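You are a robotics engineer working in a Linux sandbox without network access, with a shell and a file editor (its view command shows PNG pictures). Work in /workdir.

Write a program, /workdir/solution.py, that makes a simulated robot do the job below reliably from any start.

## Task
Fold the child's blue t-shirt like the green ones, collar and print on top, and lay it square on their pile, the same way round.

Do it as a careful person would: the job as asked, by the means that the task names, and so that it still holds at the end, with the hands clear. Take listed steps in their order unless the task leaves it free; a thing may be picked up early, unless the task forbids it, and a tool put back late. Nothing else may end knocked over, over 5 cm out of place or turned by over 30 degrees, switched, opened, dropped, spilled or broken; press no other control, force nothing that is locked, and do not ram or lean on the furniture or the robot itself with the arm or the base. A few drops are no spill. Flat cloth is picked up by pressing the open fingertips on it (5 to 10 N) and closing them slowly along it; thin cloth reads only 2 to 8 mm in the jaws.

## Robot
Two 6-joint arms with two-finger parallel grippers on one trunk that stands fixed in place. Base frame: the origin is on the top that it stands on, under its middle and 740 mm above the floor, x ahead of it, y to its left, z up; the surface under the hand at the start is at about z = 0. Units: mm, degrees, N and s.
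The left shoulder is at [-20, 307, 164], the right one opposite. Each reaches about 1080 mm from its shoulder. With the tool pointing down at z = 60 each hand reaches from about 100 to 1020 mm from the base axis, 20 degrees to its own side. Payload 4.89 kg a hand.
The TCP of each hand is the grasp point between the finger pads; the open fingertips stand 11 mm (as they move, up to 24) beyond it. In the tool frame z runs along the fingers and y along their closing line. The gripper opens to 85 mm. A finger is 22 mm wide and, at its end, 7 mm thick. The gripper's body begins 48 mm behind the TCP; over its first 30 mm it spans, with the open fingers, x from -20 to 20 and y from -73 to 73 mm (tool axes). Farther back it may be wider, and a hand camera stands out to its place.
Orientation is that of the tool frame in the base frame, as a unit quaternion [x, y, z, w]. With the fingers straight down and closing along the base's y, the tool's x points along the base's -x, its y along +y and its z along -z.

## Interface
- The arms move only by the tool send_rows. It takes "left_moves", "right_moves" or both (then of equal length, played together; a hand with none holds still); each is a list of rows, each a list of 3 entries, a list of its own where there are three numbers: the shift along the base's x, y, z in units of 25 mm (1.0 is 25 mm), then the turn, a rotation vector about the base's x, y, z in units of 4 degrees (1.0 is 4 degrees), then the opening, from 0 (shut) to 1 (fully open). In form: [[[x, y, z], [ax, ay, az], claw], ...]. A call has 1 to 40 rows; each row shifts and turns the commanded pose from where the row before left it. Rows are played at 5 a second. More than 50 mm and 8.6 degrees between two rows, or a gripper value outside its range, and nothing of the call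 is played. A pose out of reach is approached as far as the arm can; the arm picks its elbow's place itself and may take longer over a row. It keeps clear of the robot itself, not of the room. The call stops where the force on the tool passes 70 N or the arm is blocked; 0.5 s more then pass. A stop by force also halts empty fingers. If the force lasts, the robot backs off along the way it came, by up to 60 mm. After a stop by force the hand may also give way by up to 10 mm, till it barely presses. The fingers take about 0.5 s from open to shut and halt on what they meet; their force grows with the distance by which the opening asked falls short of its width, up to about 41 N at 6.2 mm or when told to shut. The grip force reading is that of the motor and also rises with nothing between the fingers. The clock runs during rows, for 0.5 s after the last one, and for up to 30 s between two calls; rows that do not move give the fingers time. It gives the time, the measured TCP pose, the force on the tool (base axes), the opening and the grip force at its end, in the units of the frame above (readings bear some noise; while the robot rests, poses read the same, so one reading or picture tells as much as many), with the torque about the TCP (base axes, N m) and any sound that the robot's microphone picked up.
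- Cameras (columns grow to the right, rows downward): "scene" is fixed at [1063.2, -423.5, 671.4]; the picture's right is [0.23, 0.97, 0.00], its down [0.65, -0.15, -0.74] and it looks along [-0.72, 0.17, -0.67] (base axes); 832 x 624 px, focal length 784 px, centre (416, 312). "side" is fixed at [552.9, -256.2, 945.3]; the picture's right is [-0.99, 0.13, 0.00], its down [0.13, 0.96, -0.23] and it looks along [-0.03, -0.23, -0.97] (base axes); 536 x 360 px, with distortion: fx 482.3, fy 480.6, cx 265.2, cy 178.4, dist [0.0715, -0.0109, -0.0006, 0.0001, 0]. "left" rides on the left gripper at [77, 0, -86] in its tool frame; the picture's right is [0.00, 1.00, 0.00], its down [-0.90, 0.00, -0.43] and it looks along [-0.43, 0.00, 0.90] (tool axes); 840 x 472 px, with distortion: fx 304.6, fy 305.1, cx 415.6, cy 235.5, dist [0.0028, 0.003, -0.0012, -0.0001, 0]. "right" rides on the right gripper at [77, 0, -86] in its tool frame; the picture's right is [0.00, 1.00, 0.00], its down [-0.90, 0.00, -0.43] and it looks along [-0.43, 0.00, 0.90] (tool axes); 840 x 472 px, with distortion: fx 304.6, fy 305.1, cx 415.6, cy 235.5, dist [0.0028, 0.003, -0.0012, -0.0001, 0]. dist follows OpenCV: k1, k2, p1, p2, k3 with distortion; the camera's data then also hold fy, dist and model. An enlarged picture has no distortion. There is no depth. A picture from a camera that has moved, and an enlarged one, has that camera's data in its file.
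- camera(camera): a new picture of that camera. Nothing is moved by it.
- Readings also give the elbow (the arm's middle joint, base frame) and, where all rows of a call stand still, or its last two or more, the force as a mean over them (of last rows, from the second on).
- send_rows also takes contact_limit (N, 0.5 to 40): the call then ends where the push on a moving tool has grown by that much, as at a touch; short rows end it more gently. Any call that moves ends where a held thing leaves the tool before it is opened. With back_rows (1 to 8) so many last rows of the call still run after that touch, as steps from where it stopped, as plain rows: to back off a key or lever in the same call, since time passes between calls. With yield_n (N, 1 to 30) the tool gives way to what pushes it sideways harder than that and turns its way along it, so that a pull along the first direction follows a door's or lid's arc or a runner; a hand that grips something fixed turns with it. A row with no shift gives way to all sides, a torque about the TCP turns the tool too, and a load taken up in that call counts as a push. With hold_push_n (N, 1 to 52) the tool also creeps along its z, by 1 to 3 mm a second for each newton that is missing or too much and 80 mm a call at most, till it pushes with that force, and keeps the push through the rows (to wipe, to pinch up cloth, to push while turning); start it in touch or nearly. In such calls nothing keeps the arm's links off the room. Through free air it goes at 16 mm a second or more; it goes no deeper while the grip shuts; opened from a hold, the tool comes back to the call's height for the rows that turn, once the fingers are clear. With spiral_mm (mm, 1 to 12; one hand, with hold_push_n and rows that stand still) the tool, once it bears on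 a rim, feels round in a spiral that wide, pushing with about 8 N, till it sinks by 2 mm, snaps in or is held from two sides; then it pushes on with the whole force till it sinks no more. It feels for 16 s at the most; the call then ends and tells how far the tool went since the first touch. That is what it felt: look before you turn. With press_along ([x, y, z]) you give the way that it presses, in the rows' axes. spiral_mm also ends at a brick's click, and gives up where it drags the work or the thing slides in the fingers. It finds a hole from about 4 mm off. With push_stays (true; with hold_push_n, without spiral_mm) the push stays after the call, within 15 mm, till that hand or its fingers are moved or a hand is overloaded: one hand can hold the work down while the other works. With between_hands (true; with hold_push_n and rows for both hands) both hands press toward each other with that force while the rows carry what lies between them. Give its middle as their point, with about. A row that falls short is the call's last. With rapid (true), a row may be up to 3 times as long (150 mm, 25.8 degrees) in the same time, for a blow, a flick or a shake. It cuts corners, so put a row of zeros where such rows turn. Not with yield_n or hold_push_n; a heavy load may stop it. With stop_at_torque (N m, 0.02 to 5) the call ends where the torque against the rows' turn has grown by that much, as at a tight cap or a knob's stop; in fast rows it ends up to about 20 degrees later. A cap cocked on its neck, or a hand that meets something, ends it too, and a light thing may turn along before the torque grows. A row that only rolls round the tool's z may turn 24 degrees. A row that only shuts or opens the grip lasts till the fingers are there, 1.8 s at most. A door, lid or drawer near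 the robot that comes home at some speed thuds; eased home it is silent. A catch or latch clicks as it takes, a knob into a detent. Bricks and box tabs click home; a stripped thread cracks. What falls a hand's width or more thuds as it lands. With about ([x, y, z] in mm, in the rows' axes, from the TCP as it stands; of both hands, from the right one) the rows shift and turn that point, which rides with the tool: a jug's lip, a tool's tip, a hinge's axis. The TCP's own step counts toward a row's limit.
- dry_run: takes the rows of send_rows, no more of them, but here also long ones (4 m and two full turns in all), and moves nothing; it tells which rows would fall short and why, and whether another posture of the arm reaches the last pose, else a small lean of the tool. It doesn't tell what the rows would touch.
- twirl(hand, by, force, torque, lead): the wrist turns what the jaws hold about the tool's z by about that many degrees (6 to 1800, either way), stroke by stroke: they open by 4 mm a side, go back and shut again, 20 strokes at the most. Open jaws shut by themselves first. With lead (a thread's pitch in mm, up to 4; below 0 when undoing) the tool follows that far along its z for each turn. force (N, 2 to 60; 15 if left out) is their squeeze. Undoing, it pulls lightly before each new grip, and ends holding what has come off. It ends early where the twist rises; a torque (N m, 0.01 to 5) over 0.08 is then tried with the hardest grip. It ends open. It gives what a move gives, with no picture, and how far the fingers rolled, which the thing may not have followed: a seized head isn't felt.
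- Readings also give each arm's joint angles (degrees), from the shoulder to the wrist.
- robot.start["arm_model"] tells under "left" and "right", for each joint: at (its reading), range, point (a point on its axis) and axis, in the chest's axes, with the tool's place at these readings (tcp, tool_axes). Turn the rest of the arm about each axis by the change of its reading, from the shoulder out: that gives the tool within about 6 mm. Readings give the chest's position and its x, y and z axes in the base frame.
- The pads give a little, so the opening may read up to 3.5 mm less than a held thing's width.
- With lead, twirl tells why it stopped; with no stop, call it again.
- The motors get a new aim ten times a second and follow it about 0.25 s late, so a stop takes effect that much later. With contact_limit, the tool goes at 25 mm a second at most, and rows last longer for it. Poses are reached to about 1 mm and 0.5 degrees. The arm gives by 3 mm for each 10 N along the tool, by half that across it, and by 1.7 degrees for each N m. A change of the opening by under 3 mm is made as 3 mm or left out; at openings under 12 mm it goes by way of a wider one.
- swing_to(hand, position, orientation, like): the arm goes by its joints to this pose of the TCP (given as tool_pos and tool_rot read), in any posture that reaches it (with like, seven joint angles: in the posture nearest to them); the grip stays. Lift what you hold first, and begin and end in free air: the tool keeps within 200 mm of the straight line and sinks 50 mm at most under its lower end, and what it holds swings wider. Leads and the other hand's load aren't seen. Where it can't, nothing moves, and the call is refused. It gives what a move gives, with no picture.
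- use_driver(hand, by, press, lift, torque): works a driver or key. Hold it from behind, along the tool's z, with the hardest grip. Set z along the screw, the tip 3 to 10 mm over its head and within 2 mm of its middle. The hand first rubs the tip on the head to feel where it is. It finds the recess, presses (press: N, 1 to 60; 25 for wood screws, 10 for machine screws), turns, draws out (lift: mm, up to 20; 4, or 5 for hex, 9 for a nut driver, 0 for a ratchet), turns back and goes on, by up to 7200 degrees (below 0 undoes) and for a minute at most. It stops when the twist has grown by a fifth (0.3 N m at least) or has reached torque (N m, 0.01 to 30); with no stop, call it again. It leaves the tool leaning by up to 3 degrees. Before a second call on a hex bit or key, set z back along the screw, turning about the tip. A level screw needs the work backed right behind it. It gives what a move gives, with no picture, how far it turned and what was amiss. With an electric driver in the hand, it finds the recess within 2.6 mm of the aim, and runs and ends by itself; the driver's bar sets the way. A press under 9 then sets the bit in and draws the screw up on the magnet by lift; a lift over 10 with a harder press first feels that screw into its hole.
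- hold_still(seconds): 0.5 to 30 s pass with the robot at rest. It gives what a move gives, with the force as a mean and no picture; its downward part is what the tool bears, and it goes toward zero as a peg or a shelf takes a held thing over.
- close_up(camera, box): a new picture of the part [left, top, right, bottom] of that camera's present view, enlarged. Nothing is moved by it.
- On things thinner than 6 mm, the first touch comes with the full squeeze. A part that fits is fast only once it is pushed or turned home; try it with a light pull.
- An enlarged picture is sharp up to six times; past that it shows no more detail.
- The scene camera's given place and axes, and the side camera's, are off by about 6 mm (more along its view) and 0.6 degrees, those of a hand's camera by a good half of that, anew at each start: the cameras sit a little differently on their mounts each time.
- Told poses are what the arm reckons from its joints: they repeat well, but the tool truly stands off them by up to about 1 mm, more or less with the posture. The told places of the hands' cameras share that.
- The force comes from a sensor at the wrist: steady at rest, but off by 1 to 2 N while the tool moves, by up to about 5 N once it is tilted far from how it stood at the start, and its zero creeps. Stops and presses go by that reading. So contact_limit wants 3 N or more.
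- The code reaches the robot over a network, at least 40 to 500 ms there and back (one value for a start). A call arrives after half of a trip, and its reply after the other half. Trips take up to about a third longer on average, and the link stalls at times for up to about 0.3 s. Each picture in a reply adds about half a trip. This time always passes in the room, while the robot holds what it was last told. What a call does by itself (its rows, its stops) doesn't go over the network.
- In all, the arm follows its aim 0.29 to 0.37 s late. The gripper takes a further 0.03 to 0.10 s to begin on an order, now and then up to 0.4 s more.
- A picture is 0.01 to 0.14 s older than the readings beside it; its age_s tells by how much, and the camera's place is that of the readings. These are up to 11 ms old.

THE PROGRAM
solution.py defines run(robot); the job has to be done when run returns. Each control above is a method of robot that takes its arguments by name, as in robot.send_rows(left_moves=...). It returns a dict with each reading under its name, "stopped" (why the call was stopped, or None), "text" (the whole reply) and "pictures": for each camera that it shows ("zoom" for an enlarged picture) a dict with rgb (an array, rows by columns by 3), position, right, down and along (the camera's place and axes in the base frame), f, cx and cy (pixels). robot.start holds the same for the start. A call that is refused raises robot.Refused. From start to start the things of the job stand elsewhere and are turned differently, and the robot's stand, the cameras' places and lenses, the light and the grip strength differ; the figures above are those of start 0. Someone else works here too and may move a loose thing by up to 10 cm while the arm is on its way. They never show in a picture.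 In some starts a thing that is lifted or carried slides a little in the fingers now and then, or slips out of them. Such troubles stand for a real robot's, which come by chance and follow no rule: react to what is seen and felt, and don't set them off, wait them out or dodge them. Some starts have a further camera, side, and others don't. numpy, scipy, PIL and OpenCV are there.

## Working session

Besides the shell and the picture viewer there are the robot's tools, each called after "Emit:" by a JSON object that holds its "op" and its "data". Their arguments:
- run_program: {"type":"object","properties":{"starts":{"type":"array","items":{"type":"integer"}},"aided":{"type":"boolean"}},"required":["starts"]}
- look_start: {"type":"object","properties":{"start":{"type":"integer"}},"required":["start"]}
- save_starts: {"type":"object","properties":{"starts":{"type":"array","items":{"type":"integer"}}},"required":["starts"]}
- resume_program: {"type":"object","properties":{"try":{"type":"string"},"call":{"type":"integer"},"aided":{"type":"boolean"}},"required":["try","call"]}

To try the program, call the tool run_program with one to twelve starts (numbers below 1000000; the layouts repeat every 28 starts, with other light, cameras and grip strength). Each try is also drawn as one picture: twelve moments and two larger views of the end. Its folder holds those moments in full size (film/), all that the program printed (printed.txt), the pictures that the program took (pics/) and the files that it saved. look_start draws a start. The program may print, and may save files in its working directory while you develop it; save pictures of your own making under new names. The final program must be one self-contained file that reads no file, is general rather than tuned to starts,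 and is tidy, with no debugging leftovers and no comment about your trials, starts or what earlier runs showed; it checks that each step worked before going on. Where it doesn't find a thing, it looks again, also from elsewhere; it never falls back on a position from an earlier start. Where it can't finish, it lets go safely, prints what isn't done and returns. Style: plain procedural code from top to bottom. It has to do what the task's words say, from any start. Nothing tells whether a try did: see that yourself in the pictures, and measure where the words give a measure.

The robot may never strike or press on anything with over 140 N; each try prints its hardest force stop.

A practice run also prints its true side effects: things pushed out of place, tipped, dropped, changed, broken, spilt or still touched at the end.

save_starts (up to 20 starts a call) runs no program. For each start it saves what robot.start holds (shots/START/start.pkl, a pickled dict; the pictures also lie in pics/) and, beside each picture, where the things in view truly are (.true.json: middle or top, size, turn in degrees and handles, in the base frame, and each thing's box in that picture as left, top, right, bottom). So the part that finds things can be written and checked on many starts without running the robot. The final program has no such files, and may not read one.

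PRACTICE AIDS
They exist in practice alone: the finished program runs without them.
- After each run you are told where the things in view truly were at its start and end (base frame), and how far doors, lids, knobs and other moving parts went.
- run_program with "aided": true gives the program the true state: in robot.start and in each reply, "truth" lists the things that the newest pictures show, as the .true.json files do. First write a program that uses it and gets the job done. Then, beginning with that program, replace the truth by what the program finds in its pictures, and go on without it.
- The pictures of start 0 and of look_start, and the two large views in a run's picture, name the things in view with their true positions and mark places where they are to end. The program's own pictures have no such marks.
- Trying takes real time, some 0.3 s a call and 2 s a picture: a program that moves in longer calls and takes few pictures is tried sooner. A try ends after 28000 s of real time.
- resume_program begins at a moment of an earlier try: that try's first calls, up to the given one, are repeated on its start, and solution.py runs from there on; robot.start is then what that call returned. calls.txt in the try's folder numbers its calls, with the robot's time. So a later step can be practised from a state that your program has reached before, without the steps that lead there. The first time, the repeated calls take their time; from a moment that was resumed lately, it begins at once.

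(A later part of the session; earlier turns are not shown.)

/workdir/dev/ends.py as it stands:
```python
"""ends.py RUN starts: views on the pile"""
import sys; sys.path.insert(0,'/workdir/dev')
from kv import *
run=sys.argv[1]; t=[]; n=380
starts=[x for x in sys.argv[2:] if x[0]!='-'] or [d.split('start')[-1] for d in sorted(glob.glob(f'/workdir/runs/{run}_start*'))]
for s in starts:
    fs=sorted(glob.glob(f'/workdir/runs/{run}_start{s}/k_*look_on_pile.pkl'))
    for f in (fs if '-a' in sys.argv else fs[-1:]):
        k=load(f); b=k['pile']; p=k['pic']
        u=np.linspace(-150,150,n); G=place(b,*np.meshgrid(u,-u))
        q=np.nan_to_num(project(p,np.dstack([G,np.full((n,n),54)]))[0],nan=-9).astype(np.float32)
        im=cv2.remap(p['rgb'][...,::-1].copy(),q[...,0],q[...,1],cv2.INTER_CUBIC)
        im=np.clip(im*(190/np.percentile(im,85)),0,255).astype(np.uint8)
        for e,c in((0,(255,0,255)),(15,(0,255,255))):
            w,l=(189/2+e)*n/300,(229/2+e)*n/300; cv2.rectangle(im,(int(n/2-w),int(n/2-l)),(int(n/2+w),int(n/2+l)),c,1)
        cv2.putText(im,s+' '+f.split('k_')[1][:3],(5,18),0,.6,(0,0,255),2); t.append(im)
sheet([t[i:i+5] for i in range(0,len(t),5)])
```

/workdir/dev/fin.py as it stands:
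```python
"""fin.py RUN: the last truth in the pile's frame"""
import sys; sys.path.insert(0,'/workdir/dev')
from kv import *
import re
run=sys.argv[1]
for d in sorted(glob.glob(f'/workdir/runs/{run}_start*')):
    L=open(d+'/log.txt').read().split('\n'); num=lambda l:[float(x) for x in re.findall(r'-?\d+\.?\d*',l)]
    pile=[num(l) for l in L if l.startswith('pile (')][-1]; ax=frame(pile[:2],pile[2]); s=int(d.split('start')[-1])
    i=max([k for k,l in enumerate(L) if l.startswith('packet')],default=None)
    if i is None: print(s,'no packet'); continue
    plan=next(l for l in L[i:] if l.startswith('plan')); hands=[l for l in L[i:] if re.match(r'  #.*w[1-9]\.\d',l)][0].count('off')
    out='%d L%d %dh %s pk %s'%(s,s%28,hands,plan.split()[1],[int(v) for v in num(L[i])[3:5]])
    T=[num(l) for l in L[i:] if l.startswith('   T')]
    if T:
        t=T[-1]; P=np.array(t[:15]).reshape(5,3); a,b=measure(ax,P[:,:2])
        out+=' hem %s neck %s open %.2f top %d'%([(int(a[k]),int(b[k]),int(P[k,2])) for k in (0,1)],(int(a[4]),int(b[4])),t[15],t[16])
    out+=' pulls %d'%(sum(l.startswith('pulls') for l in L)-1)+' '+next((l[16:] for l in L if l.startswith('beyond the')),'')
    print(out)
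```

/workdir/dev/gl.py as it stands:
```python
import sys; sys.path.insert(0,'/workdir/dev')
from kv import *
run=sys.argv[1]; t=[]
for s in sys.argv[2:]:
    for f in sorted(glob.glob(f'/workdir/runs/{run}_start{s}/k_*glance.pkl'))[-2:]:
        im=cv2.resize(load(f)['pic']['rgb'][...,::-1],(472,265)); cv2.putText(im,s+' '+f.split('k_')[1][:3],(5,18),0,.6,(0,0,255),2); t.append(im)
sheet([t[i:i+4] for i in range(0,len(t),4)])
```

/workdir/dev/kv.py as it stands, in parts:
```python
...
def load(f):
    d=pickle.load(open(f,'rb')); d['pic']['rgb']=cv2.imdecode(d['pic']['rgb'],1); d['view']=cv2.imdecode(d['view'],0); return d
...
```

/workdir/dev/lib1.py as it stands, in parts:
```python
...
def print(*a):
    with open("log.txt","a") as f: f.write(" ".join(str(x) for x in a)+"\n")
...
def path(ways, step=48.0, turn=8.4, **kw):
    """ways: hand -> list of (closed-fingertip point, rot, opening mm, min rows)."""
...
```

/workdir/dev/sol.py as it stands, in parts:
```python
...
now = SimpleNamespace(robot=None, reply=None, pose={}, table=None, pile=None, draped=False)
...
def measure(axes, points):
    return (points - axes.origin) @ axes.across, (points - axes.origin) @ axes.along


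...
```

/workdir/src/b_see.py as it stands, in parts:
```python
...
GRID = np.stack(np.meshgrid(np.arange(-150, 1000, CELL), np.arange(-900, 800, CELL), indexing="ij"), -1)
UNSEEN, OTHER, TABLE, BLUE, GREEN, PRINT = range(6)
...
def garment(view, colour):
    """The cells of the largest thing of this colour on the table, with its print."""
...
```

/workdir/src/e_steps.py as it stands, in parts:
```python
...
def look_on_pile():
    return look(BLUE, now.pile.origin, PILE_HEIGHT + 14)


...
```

```bash
cd /workdir; export OMP_NUM_THREADS=1 OPENBLAS_NUM_THREADS=1; python dev/fin.py 034; for d in runs/034_*; do if grep -q "^drawn" $d/log.txt; then s=${d##*start}; echo "$s L$((s%28)) $(grep -E '^(strip|drawn|packet)' $d/log.txt | tr '\n' ' ' | cut -c1-260)"; fi; done; python dev/ends.py 034
```

```text
1163 L15 2h 15 pk [187, 207] hem [(-50, 81, 49), (65, 67, 54)] neck (-8, 118) open 0.30 top 75 pulls 0 (4.9 4.2 9.3 -12) 39896 958
1170 L22 2h 11 pk [162, 224] hem [(-56, 77, 53), (26, 48, 51)] neck (-3, 119) open 0.28 top 82 pulls 0 (0.2 0.2 13 -5.4) 37388 1029
1174 L26 2h 7.3 pk [182, 222] hem [(-55, 68, 47), (36, 40, 57)] neck (-15, 101) open 0.28 top 80 pulls 0 (-1.2 11 -1.0 7.4) 40080 970
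1175 L27 2h 15 pk [167, 206] hem [(-41, 71, 46), (38, 65, 52)] neck (-1, 122) open 0.28 top 78 pulls 0 (-5.5 1.4 7.8 -4.2) 38996 977
1182 L6 2h 16 pk [183, 206] hem [(-54, 77, 47), (35, 68, 46)] neck (9, 120) open 0.29 top 80 pulls 0 (7.9 -0.4 7.2 -8.1) 39740 603
1188 L12 2h 15 pk [175, 208] hem [(-77, 60, 45), (33, 53, 52)] neck (-5, 121) open 0.29 top 82 pulls 0 (-4.5 6.0 7.8 -2.6) 40288 1024
1197 L21 2h 15 pk [183, 219] hem [(-26, 59, 46), (29, 24, 54)] neck (-8, 123) open 0.30 top 82 pulls 0 (-3.0 5.2 11 -1.1) 41176 1037
1204 L0 2h -58 pk [177, 228] hem [(-62, 48, 50), (43, 70, 46)] neck (12, 119) open 0.29 top 83 pulls 0 (-4.5 11 1.0 16) 41924 962
1206 L2 2h -107 pk [173, 212] hem [(-45, 84, 52), (19, 83, 54)] neck (-7, 93) open 0.26 top 81 pulls 0 (-10 8.1 -11 7.9) 37528 1010
1225 L21 2h 14 pk [184, 225] hem [(-59, 25, 50), (53, 18, 46)] neck (2, 95) open 0.33 top 80 pulls 0 (18 -2.6 18 25) 49284 1103
1234 L2 2h -2.2 pk [180, 237] hem [(-116, 32, 15), (17, 53, 48)] neck (24, 118) open 0.32 top 82 pulls 0 (10 24 2.9 -3.0) 43356 1036
1246 L14 2h -282 pk [173, 215] hem [(-52, 57, 45), (29, 73, 48)] neck (-33, 110) open 0.27 top 82 pulls 0 (-4.9 11 11 -2.7) 38192 939
1163 L15 strip (98 -61) 3.5 422 drawn (2.8 146) drawn (0.6 112) drawn (-0.5 92) drawn (1.0 71) strip (182 -54) 0.3 211 packet (175 -53) 4.3 187 207 2.3 191 34956 
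1170 L22 strip (80 9.3) 4.2 420 drawn (-4.1 17) strip (120 30) 1.7 216 packet (119 32) -1.0 162 224 -1.2 191 37012 
1175 L27 strip (98 -22) 2.4 429 drawn (1.3 80) strip (220 -16) 2.0 213 packet (214 -15) 3.9 167 206 3.7 181 32960 
1182 L6 strip (98 -6.8) 1.1 433 drawn (-0.4 83) strip (223 -8.0) 1.9 200 packet (214 -11) 3.9 183 206 5.4 190 33704 
1188 L12 strip (95 -0.5) 2.0 435 drawn (8.9 102) drawn (10 82) strip (213 -10) 2.9 217 packet (209 -3.1) -0.9 175 208 -1.4 186 35092 
1197 L21 strip (95 -0.8) 0.0 420 drawn (23 126) drawn (15 93) drawn (16 66) strip (184 1.8) -6.6 216 packet (173 2.2) -2.9 183 219 -4.0 191 35424 
1225 L21 strip (95 -10) 2.0 414 drawn (34 141) drawn (20 86) drawn (30 8.3) strip (100 -25) -7.2 210 packet (95 -16) -5.1 184 225 -10 188 36544 
```

View /workdir/tmp/m.jpg

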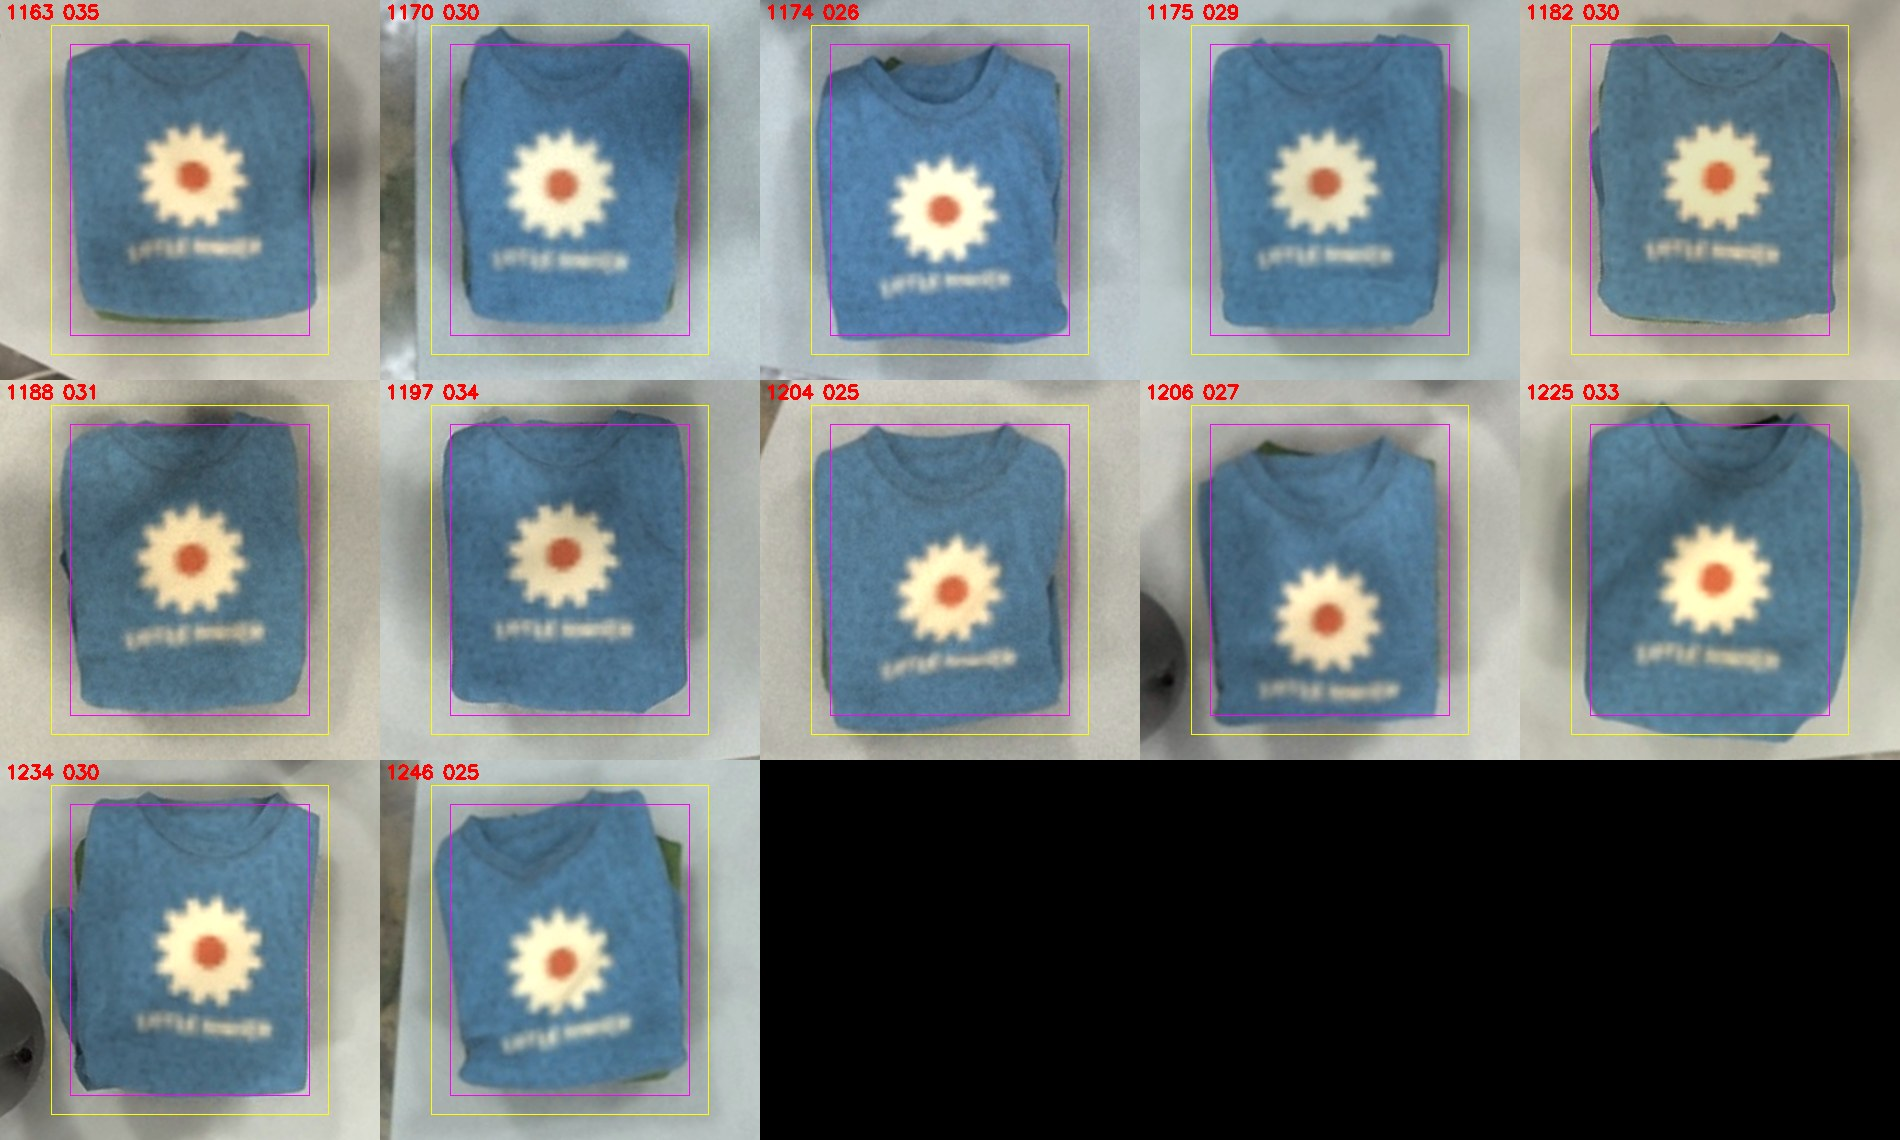

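```bash
cd /workdir; cat > dev/len.py <<'E'
import sys; sys.path.insert(0,'/workdir/dev')
from kv import *
import re
num=lambda l:[float(x) for x in re.findall(r'-?\d+\.?\d*',l)]
R=[]
for run in sys.argv[1:]:
  for d in sorted(glob.glob(f'/workdir/runs/{run}_start*')):
    s=int(d.split('start')[1]); L=open(d+'/log.txt').read().split('\n')
    g=lambda p:[num(l) for l in L if l.startswith(p)]
    if not g('pulls') or not g('   T'): continue
    P=load(sorted(glob.glob(d+'/k_*look_on_pile.pkl'))[0])['pile']
    i=[j for j,l in enumerate(L) if l.startswith('pulls')][0]
    T=np.array(num([l for l in L[:i] if l.startswith('   T')][-1])[:15]).reshape(5,3)
    k=load(sorted(glob.glob(d+'/k_*look_on_pile.pkl'))[0]); now.table=k['table']; now.pile=P
    a,l=measure(P,GRID[garment(k['view'],BLUE)]); fold=np.median([l[np.abs(a-u)<4].min() for u in (-50,-25,0,25,50)])
    neck=measure(P,T[4,:2])[1]+max(43-T[4,2],0)*0.7; hem=measure(P,T[:2,:2])[1].mean()
    dr=g('drawn')
    i=[j for j,l in enumerate(L) if l.startswith('strip')][0]
    T0=np.array(num([l for l in L[:i] if l.startswith('   T')][-1])[:15]).reshape(5,3)
    R.append((bool(dr),run,s,'L%d'%(s%28),'spread %d strip %d'%(g('spread')[-1][3],g('strip')[0][3]),'true flat %d'%np.linalg.norm(T0[4,:2]-T0[:2,:2].mean(0)),'drawn %d'%dr[-1][1] if dr else '','pk %d'%g('packet')[-1][4],'neck %d fold %d len %d hemlayer %d sum %d'%(neck,fold,neck-fold,hem-fold,neck+hem-2*fold),'top %d'%l.max()))
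for r in sorted(R): print(*r[1:])
E
export OMP_NUM_THREADS=1 OPENBLAS_NUM_THREADS=1; python dev/len.py 032 033 034; python dev/st.py 034 1225 1234 1246 1204 1197 1163 1206 1188
```

```text
032 1120 L0 spread 426 strip 434 true flat 411  pk 218 neck 72 fold -111 len 183 hemlayer 193 sum 376 top 111
032 1121 L1 spread 418 strip 425 true flat 406  pk 218 neck 104 fold -104 len 208 hemlayer 174 sum 383 top 116
032 1122 L2 spread 413 strip 423 true flat 405  pk 221 neck 110 fold -108 len 219 hemlayer 167 sum 386 top 102
032 1123 L3 spread 442 strip 428 true flat 413  pk 230 neck 118 fold -115 len 233 hemlayer 176 sum 410 top 125
032 1127 L7 spread 417 strip 428 true flat 408  pk 223 neck 95 fold -109 len 204 hemlayer 159 sum 364 top 119
032 1131 L11 spread 421 strip 432 true flat 410  pk 217 neck 108 fold -111 len 219 hemlayer 176 sum 395 top 116
032 1134 L14 spread 427 strip 432 true flat 410  pk 231 neck 93 fold -115 len 208 hemlayer 164 sum 373 top 122
032 1139 L19 spread 418 strip 424 true flat 408  pk 221 neck 122 fold -104 len 226 hemlayer 174 sum 400 top 119
032 1144 L24 spread 432 strip 430 true flat 411  pk 216 neck 113 fold -107 len 220 hemlayer 182 sum 403 top 123
033 1148 L0 spread 421 strip 435 true flat 407  pk 215 neck 115 fold -102 len 218 hemlayer 181 sum 400 top 121
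033 1150 L2 spread 417 strip 421 true flat 410  pk 225 neck 154 fold -84 len 239 hemlayer 161 sum 400 top 132
033 1155 L7 spread 422 strip 431 true flat 407  pk 211 neck 96 fold -107 len 204 hemlayer 179 sum 384 top 102
033 1162 L14 spread 429 strip 436 true flat 415  pk 215 neck 125 fold -96 len 221 hemlayer 187 sum 408 top 129
033 1176 L0 spread 419 strip 433 true flat 411  pk 208 neck 101 fold -102 len 203 hemlayer 195 sum 398 top 117
033 1178 L2 spread 431 strip 444 true flat 414  pk 230 neck 143 fold -97 len 241 hemlayer 165 sum 406 top 121
033 1183 L7 spread 423 strip 427 true flat 406  pk 214 neck 108 fold -107 len 215 hemlayer 181 sum 397 top 112
033 1190 L14 spread 416 strip 418 true flat 405  pk 213 neck 106 fold -113 len 220 hemlayer 183 sum 404 top 115
033 1218 L14 spread 424 strip 432 true flat 408  pk 214 neck 112 fold -104 len 216 hemlayer 176 sum 392 top 121
034 1174 L26 spread 418 strip 426 true flat 406  pk 222 neck 100 fold -117 len 218 hemlayer 171 sum 389 top 111
034 1204 L0 spread 422 strip 431 true flat 411  pk 228 neck 110 fold -122 len 232 hemlayer 173 sum 406 top 112
034 1206 L2 spread 426 strip 435 true flat 410  pk 212 neck 93 fold -119 len 212 hemlayer 203 sum 415 top 102
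034 1234 L2 spread 424 strip 437 true flat 405  pk 237 neck 123 fold -114 len 238 hemlayer 157 sum 395 top 120
034 1246 L14 spread 426 strip 426 true flat 409  pk 215 neck 110 fold -107 len 218 hemlayer 173 sum 391 top 123
032 1135 L15 spread 448 strip 437 true flat 390 drawn 36 pk 206 neck 102 fold -108 len 211 hemlayer 202 sum 413 top 100
032 1143 L23 spread 434 strip 434 true flat 401 drawn 5 pk 214 neck 95 fold -111 len 207 hemlayer 201 sum 408 top 102
032 1145 L25 spread 432 strip 436 true flat 398 drawn -13 pk 207 neck 107 fold -99 len 207 hemlayer 195 sum 402 top 112
033 1154 L6 spread 446 strip 443 true flat 398 drawn -67 pk 212 neck 106 fold -101 len 207 hemlayer 177 sum 385 top 123
033 1160 L12 spread 423 strip 423 true flat 391 drawn -60 pk 214 neck 114 fold -103 len 217 hemlayer 193 sum 411 top 124
033 1169 L21 spread 406 strip 415 true flat 393 drawn -58 pk 198 neck 99 fold -95 len 195 hemlayer 176 sum 372 top 117
034 1163 L15 spread 425 strip 422 true flat 376 drawn 71 pk 207 neck 125 fold -100 len 226 hemlayer 175 sum 401 top 122
034 1170 L22 spread 406 strip 420 true flat 380 drawn 17 pk 224 neck 129 fold -104 len 233 hemlayer 167 sum 401 top 124
034 1175 L27 spread 423 strip 429 true flat 392 drawn 80 pk 206 neck 124 fold -107 len 231 hemlayer 176 sum 408 top 120
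034 1182 L6 spread 431 strip 433 true flat 397 drawn 83 pk 206 neck 130 fold -103 len 233 hemlayer 176 sum 409 top 120
034 1188 L12 spread 430 strip 435 true flat 398 drawn 82 pk 208 neck 129 fold -109 len 239 hemlayer 166 sum 405 top 122
034 1197 L21 spread 416 strip 420 true flat 398 drawn 66 pk 219 neck 132 fold -110 len 242 hemlayer 151 sum 394 top 123
034 1225 L21 spread 407 strip 414 true flat 398 drawn 8 pk 225 neck 112 fold -130 len 242 hemlayer 169 sum 412 top 127
```

View /workdir/tmp/m.jpg

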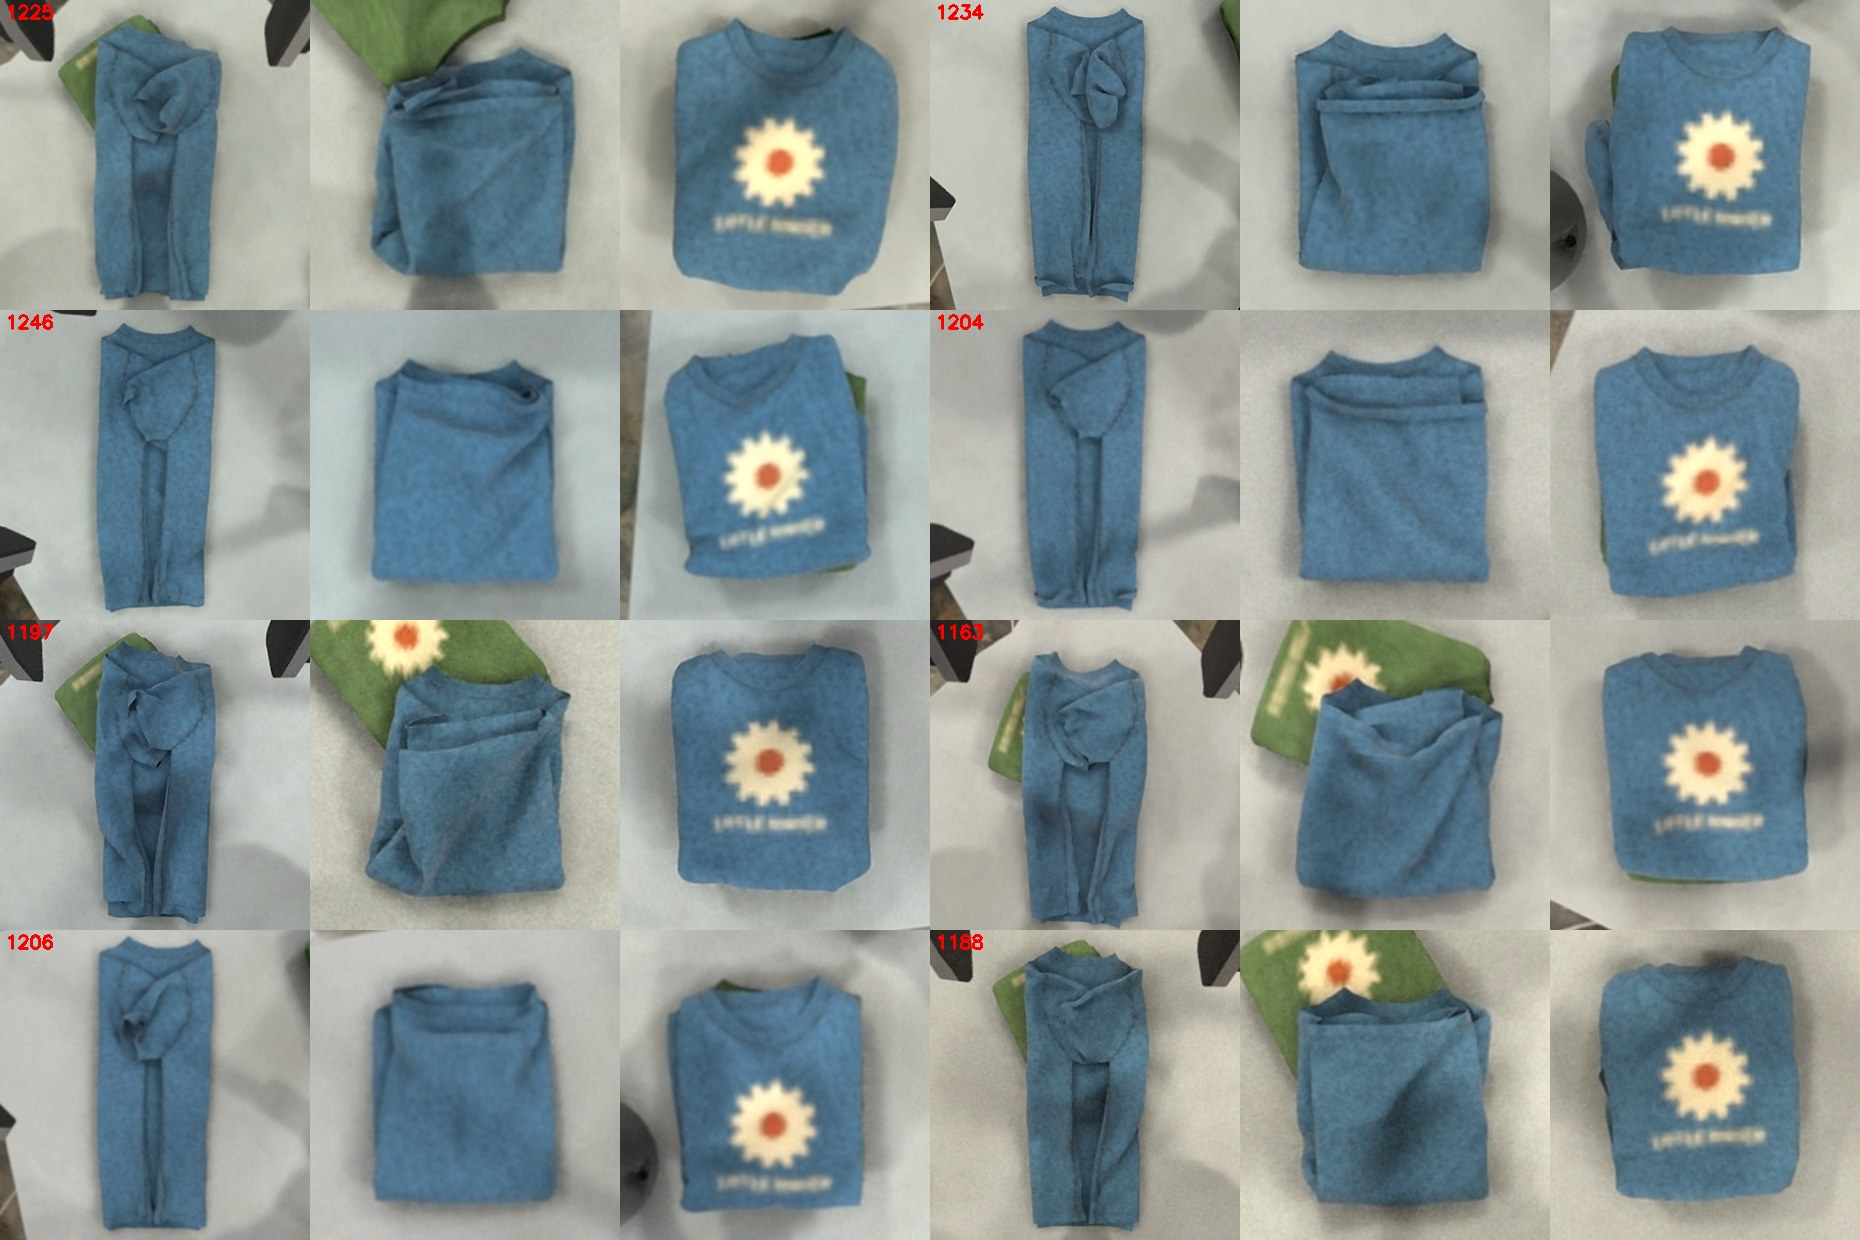

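```bash
cd /workdir; export OMP_NUM_THREADS=1 OPENBLAS_NUM_THREADS=1; python dev/hang.py 034 1234 1206 1246 1204 1225 1174; for s in 1234 1206 1246; do echo == $s; sed -n '/^packet/,/^pulls/p' runs/034_start$s/log.txt | grep -E "^(plan|dry|rest)" | cut -c1-250; done;  python dev/gl.py 034 1234 1206 1246 1204
```

```text
1234 L 2 rest ((left 4)) packet (281 101) -59 180 237 -58 185 39548
    left [ 49. 141.] 307 yaw 90 lean [ 0. 12.]
    right [-79. 141.] 307 yaw -90 lean [ 0. 12.]
    T (-90 135 143) (7 131 138) (-6 148 190) (-62 134 181) (2 163 86) pile now ((120 -202) 145 190 227)
       l(49 -28 164) w6.6 r(-71 0 167) w4.7
       r(-61 6 255) w24.2
       l(63 -112 82) w6.6
       l(65 -130 166) w23.8
       l(712 184 324) w85.0 r(-293 -440 394) w68.6
       l(44 -57 402) w85.0 r(-619 -296 445) w83.1
    T (-116 32 15) (16 53 48) (0 20 63) (-57 24 45) (23 118 36) pulls (3.0 6.2 3.0 0.0) 3.0
1206 L 2 rest ((left 4)) packet (321 80) -56 173 212 -55 176 35192
    left [ 45. 127.] 282 yaw 90 lean [-0. 12.]
    right [-75. 127.] 282 yaw -90 lean [-0. 12.]
    T (-48 115 102) (6 128 101) (-59 134 193) (20 115 202) (-26 137 100) pile now ((119 -213) 145 194 229)
       l(44 -25 152) w7.0 r(-69 2 156) w8.0
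       r(-60 9 244) w24.0
       l(60 -100 79) w7.0
       l(60 -118 164) w24.3
       l(711 190 324) w85.1 r(-292 -437 392) w70.1
       l(44 -57 402) w85.1 r(-618 -293 444) w85.1
    T (-46 84 52) (18 83 54) (-44 8 62) (31 -10 50) (-8 93 55) pulls (0.0 9.5 4.3 10) -9.5
1246 L 14 rest ((right 5)) packet (333 31) -75 173 215 -75 180 35016
    left [ 78. 132.] 285 yaw 102 lean [-22. -28.]
    right [-44. 129.] 285 yaw -103 lean [ 2. -4.]
    T (-36 107 107) (37 118 105) (-34 133 185) (54 122 173) (2 137 82) pile now ((424 -640) 44 227 146)
       l(88 43 168) w6.8 r(-44 3 180) w7.5
       l(102 66 242) w23.7
       r(-62 -97 82) w8.1
       r(-63 -107 170) w23.9
       l(840 741 323) w85.3 r(46 -55 402) w85.3
    T (-51 58 45) (30 73 48) (-54 10 75) (43 23 55) (-32 110 43) pulls (7.8 0.0 6.7 12) 6.7
1204 L 0 rest ((right 2)) packet (330 47) -79 177 228 -77 189 38972
    left [ 73. 139.] 298 yaw 87 lean [-27. -11.]
    right [-51. 136.] 298 yaw -92 lean [ 3. 10.]
    T (-60 124 142) (33 132 122) (-31 145 170) (51 141 170) (13 163 95) pile now ((406 -589) 157 190 224)
       l(104 -25 100) w6.8 r(-32 -73 106) w6.8
       l(123 -8 176) w23.6
       r(-44 -102 78) w6.8
       r(-42 -124 159) w23.6
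       l(980 439 324) w85.2 r(44 -56 402) w85.2
    T (-61 49 50) (43 70 46) (-26 43 63) (49 44 60) (13 119 43) pulls (0.0 7.6 2.4 7.7) -7.6
1225 L 21 rest () packet (95 -16) -5.1 184 225 -10 188 36544
    left [ 66. 134.] 295 yaw 90 lean [ 0. 12.]
    right [-66. 134.] 295 yaw -90 lean [ 0. 12.]
    T (-57 123 130) (49 107 131) (-8 149 166) (8 110 150) (4 149 87) pile now ((418 45) -141 201 219)
       l(68 -126 76) w4.5 r(-64 -130 76) w6.3
       l(67 -149 156) w23.4 r(-64 -148 160) w24.5
       l(-45 -75 402) w84.7 r(-401 304 324) w85.0
    T (-59 25 50) (53 18 46) (3 18 59) (-16 6 45) (1 95 43) pulls (0.0 3.7 0.0 3.7) -3.7
1174 L 26 rest () packet (318 -12) 5.1 182 222 2.0 187 38488
    left [ 65. 135.] 292 yaw 88 lean [-3.  5.]
    right [-65. 133.] 292 yaw -90 lean [ 3. 19.]
    T (-46 102 116) (39 108 126) (-48 118 181) (38 116 174) (-9 107 94) pile now ((345 -443) 145 190 225)
       l(78 -84 81) w8.0 r(-64 -107 80) w6.8
       l(96 -84 165) w24.0 r(-64 -124 163) w24.0
       l(778 486 324) w83.2 r(41 -59 402) w85.2
    T (-55 68 47) (36 40 57) (-49 19 68) (31 10 58) (-15 100 43) pulls (0.0 4.2 5.5 7.5) -4.2
== 1234
plan -2.2 (left (234 56 10 31 5.6 3.3 40) (157 -322 62 74 -32 -4.8 0.0)) (right (344 121 10 31 -14 -8.3 40) (234 -220 62 54 -69 6.8 0.0))
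dry right hand would fall short: row 39 (row 39: the arm would meet the other arm; short by 25.0 mm and 9.0 degrees; another posture of the arm reaches the last pose)
plan -106 (left (344 121 10 -149 0.0 0.0 40) (203 -210 91 -127 -36 27 0.0)) (right (234 56 10 31 0.0 0.0 40) (125 -311 91 53 -35 -25 0.0))
plan 10 (left (344 121 10 -149 0.0 0.0 40) (158 -181 144 -127 -29 22 0.0)) (right (234 56 10 31 0.0 0.0 40) (80 -282 144 53 -2.8 -23 0.0))
dry every row is in reach
rest ((left 4))
dry every row is in reach
== 1206
plan -107 (left (279 34 10 34 -17 -12 40) (153 -315 60 73 -33 -5.7 0.0)) (right (379 101 10 -146 -58 -39 40) (226 -219 60 -138 -64 4.5 0.0))
plan -17 (left (279 34 10 34 8.6 5.8 40) (124 -306 86 74 -31 -23 0.0)) (right (379 101 10 34 -13 -8.7 40) (197 -211 86 54 -70 -24 0.0))
plan 7.8 (left (379 101 10 -146 0.0 0.0 40) (157 -185 133 -127 -29 22 0.0)) (right (279 34 10 34 0.0 0.0 40) (84 -281 133 53 -0.1 -21 0.0))
dry every row is in reach
rest ((left 4))
dry every row is in reach
== 1246
plan -282 (left (396 32 10 -165 -3.6 -1.0 40) (524 -665 60 -107 24 -60 0.0)) (right (279 1.2 10 15 5.8 1.5 40) (445 -757 60 21 -27 19 0.0))
plan -181 (left (396 32 10 -165 -3.6 -1.0 40) (509 -638 86 -109 24 -61 0.0)) (right (279 1.2 10 15 5.8 1.5 40) (431 -730 86 23 -32 23 0.0))
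plan -35 (left (396 32 10 -165 -3.6 -1.0 40) (475 -604 134 -113 23 -63 0.0)) (right (279 1.2 10 15 5.8 1.5 40) (396 -696 134 29 -24 20 0.0))
plan 0.9 (left (396 32 10 -165 -3.6 -1.0 40) (458 -587 159 -118 19 -60 0.0)) (right (279 1.2 10 15 5.8 1.5 40) (379 -679 159 38 -15 17 0.0))
dry every row is in reach
rest ((right 5))
dry every row is in reach
```

View /workdir/tmp/m.jpg

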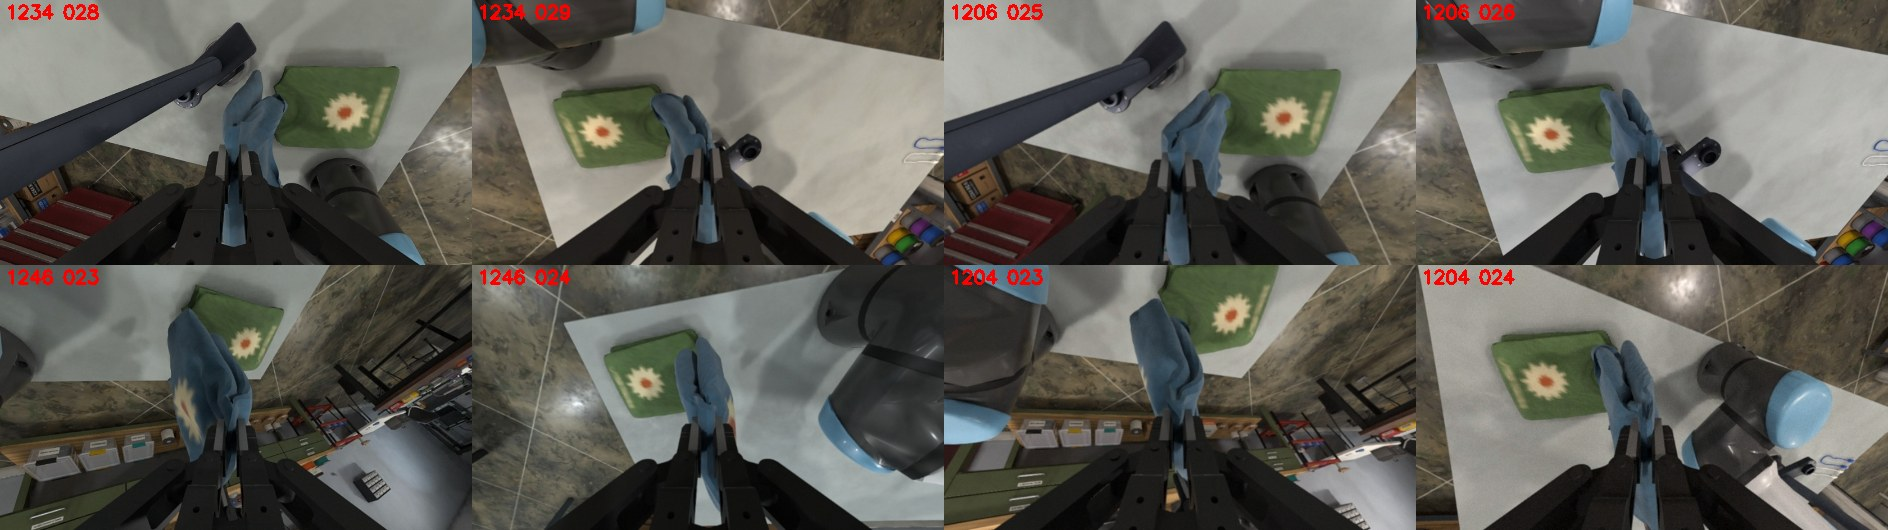

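```bash
cd /workdir; export OMP_NUM_THREADS=1 OPENBLAS_NUM_THREADS=1; cat dev/pl.py; python dev/pl.py 034 1225; for d in runs/03[1234]_*; do python - "$d" <<'E'
import sys,re
L=open(sys.argv[1]+'/log.txt').read().split('\n'); num=lambda l:[float(x) for x in re.findall(r'-?\d+\.?\d*',l)]
a=[num(l) for l in L if l.startswith('pile (')]; b=[num(l) for l in L if l.startswith('pile now ((')]
if a and b:
    a,b=a[-1],b[-1]; s=int(sys.argv[1].split('start')[1])
    print(s,'L%d'%(s%28),'d=%.0f'%((a[0]-b[0])**2+(a[1]-b[1])**2)**.5,'size %.0f'%(abs(a[3]-b[3])+abs(a[4]-b[4])),'ang %.0f'%((b[2]-a[2]+180)%360-180),end=' | ')
E
done
```

```text
import sys; sys.path.insert(0,'/workdir/dev')
from kv import *
t=[];n=270
for f in sorted(glob.glob(f'/workdir/runs/{sys.argv[1]}_start{sys.argv[2]}/k_*.pkl'))[4:]:
    k=load(f); b=k['pile'] or load(sorted(glob.glob(f'/workdir/runs/{sys.argv[1]}_start{sys.argv[2]}/k_*.pkl'))[-1])['pile']; p=k['pic']
    u=np.linspace(-220,220,n); G=place(b,*np.meshgrid(u,-u))
    q=np.nan_to_num(project(p,np.dstack([G,np.full((n,n),38)]))[0],nan=-9).astype(np.float32)
    im=cv2.remap(p['rgb'][...,::-1].copy(),q[...,0],q[...,1],1)
    w,l=189/2*n/440,229/2*n/440; cv2.rectangle(im,(int(n/2-w),int(n/2-l)),(int(n/2+w),int(n/2+l)),(255,0,255),1)
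    cv2.putText(im,f.split('k_')[1][:-4],(5,18),0,.5,(0,0,255),1); t.append(im)
sheet([t[i:i+7] for i in range(0,len(t),7)])
1096 L4 d=33 size 76 ang 1 | 1097 L5 d=6 size 10 ang -2 | 1100 L8 d=55 size 109 ang -178 | 1101 L9 d=4 size 6 ang -1 | 1102 L10 d=30 size 65 ang 2 | 1105 L13 d=11 size 11 ang -3 | 1107 L15 d=11 size 19 ang 1 | 1108 L16 d=10 size 15 ang -1 | 1109 L17 d=4 size 5 ang 2 | 1110 L18 d=4 size 33 ang 0 | 1112 L20 d=4 size 3 ang 0 | 1120 L0 d=4 size 13 ang 0 | 1121 L1 d=40 size 116 ang -92 | 1122 L2 d=37 size 62 ang -9 | 1123 L3 d=5 size 9 ang 3 | 1127 L7 d=7 size 14 ang 0 | 1131 L11 d=6 size 19 ang -1 | 1134 L14 d=7 size 18 ang 1 | 1135 L15 d=12 size 9 ang 0 | 1139 L19 d=42 size 89 ang 179 | 1143 L23 d=11 size 19 ang 3 | 1144 L24 d=18 size 101 ang -92 | 1145 L25 d=3 size 11 ang 2 | 1148 L0 d=8 size 9 ang 0 | 1150 L2 d=6 size 17 ang -1 | 1154 L6 d=12 size 17 ang 0 | 1155 L7 d=9 size 9 ang -3 | 1160 L12 d=6 size 21 ang 1 | 1162 L14 d=20 size 115 ang -93 | 1169 L21 d=7 size 2 ang -1 | 1176 L0 d=6 size 7 ang -3 | 1178 L2 d=13 size 18 ang 0 | 1183 L7 d=9 size 13 ang -4 | 1190 L14 d=27 size 48 ang -4 | 1163 L15 d=12 size 16 ang 0 | 1170 L22 d=9 size 16 ang 2 | 1174 L26 d=6 size 4 ang 0 | 1175 L27 d=6 size 16 ang 2 | 1182 L6 d=1 size 7 ang 2 | 1188 L12 d=3 size 8 ang 2 | 1197 L21 d=4 size 4 ang 2 | 1204 L0 d=17 size 5 ang 1 | 1206 L2 d=1 size 6 ang 2 | 1225 L21 d=17 size 22 ang 2 | 1234 L2 d=10 size 17 ang 2 | 1246 L14 d=15 size 119 ang -95 | 
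```

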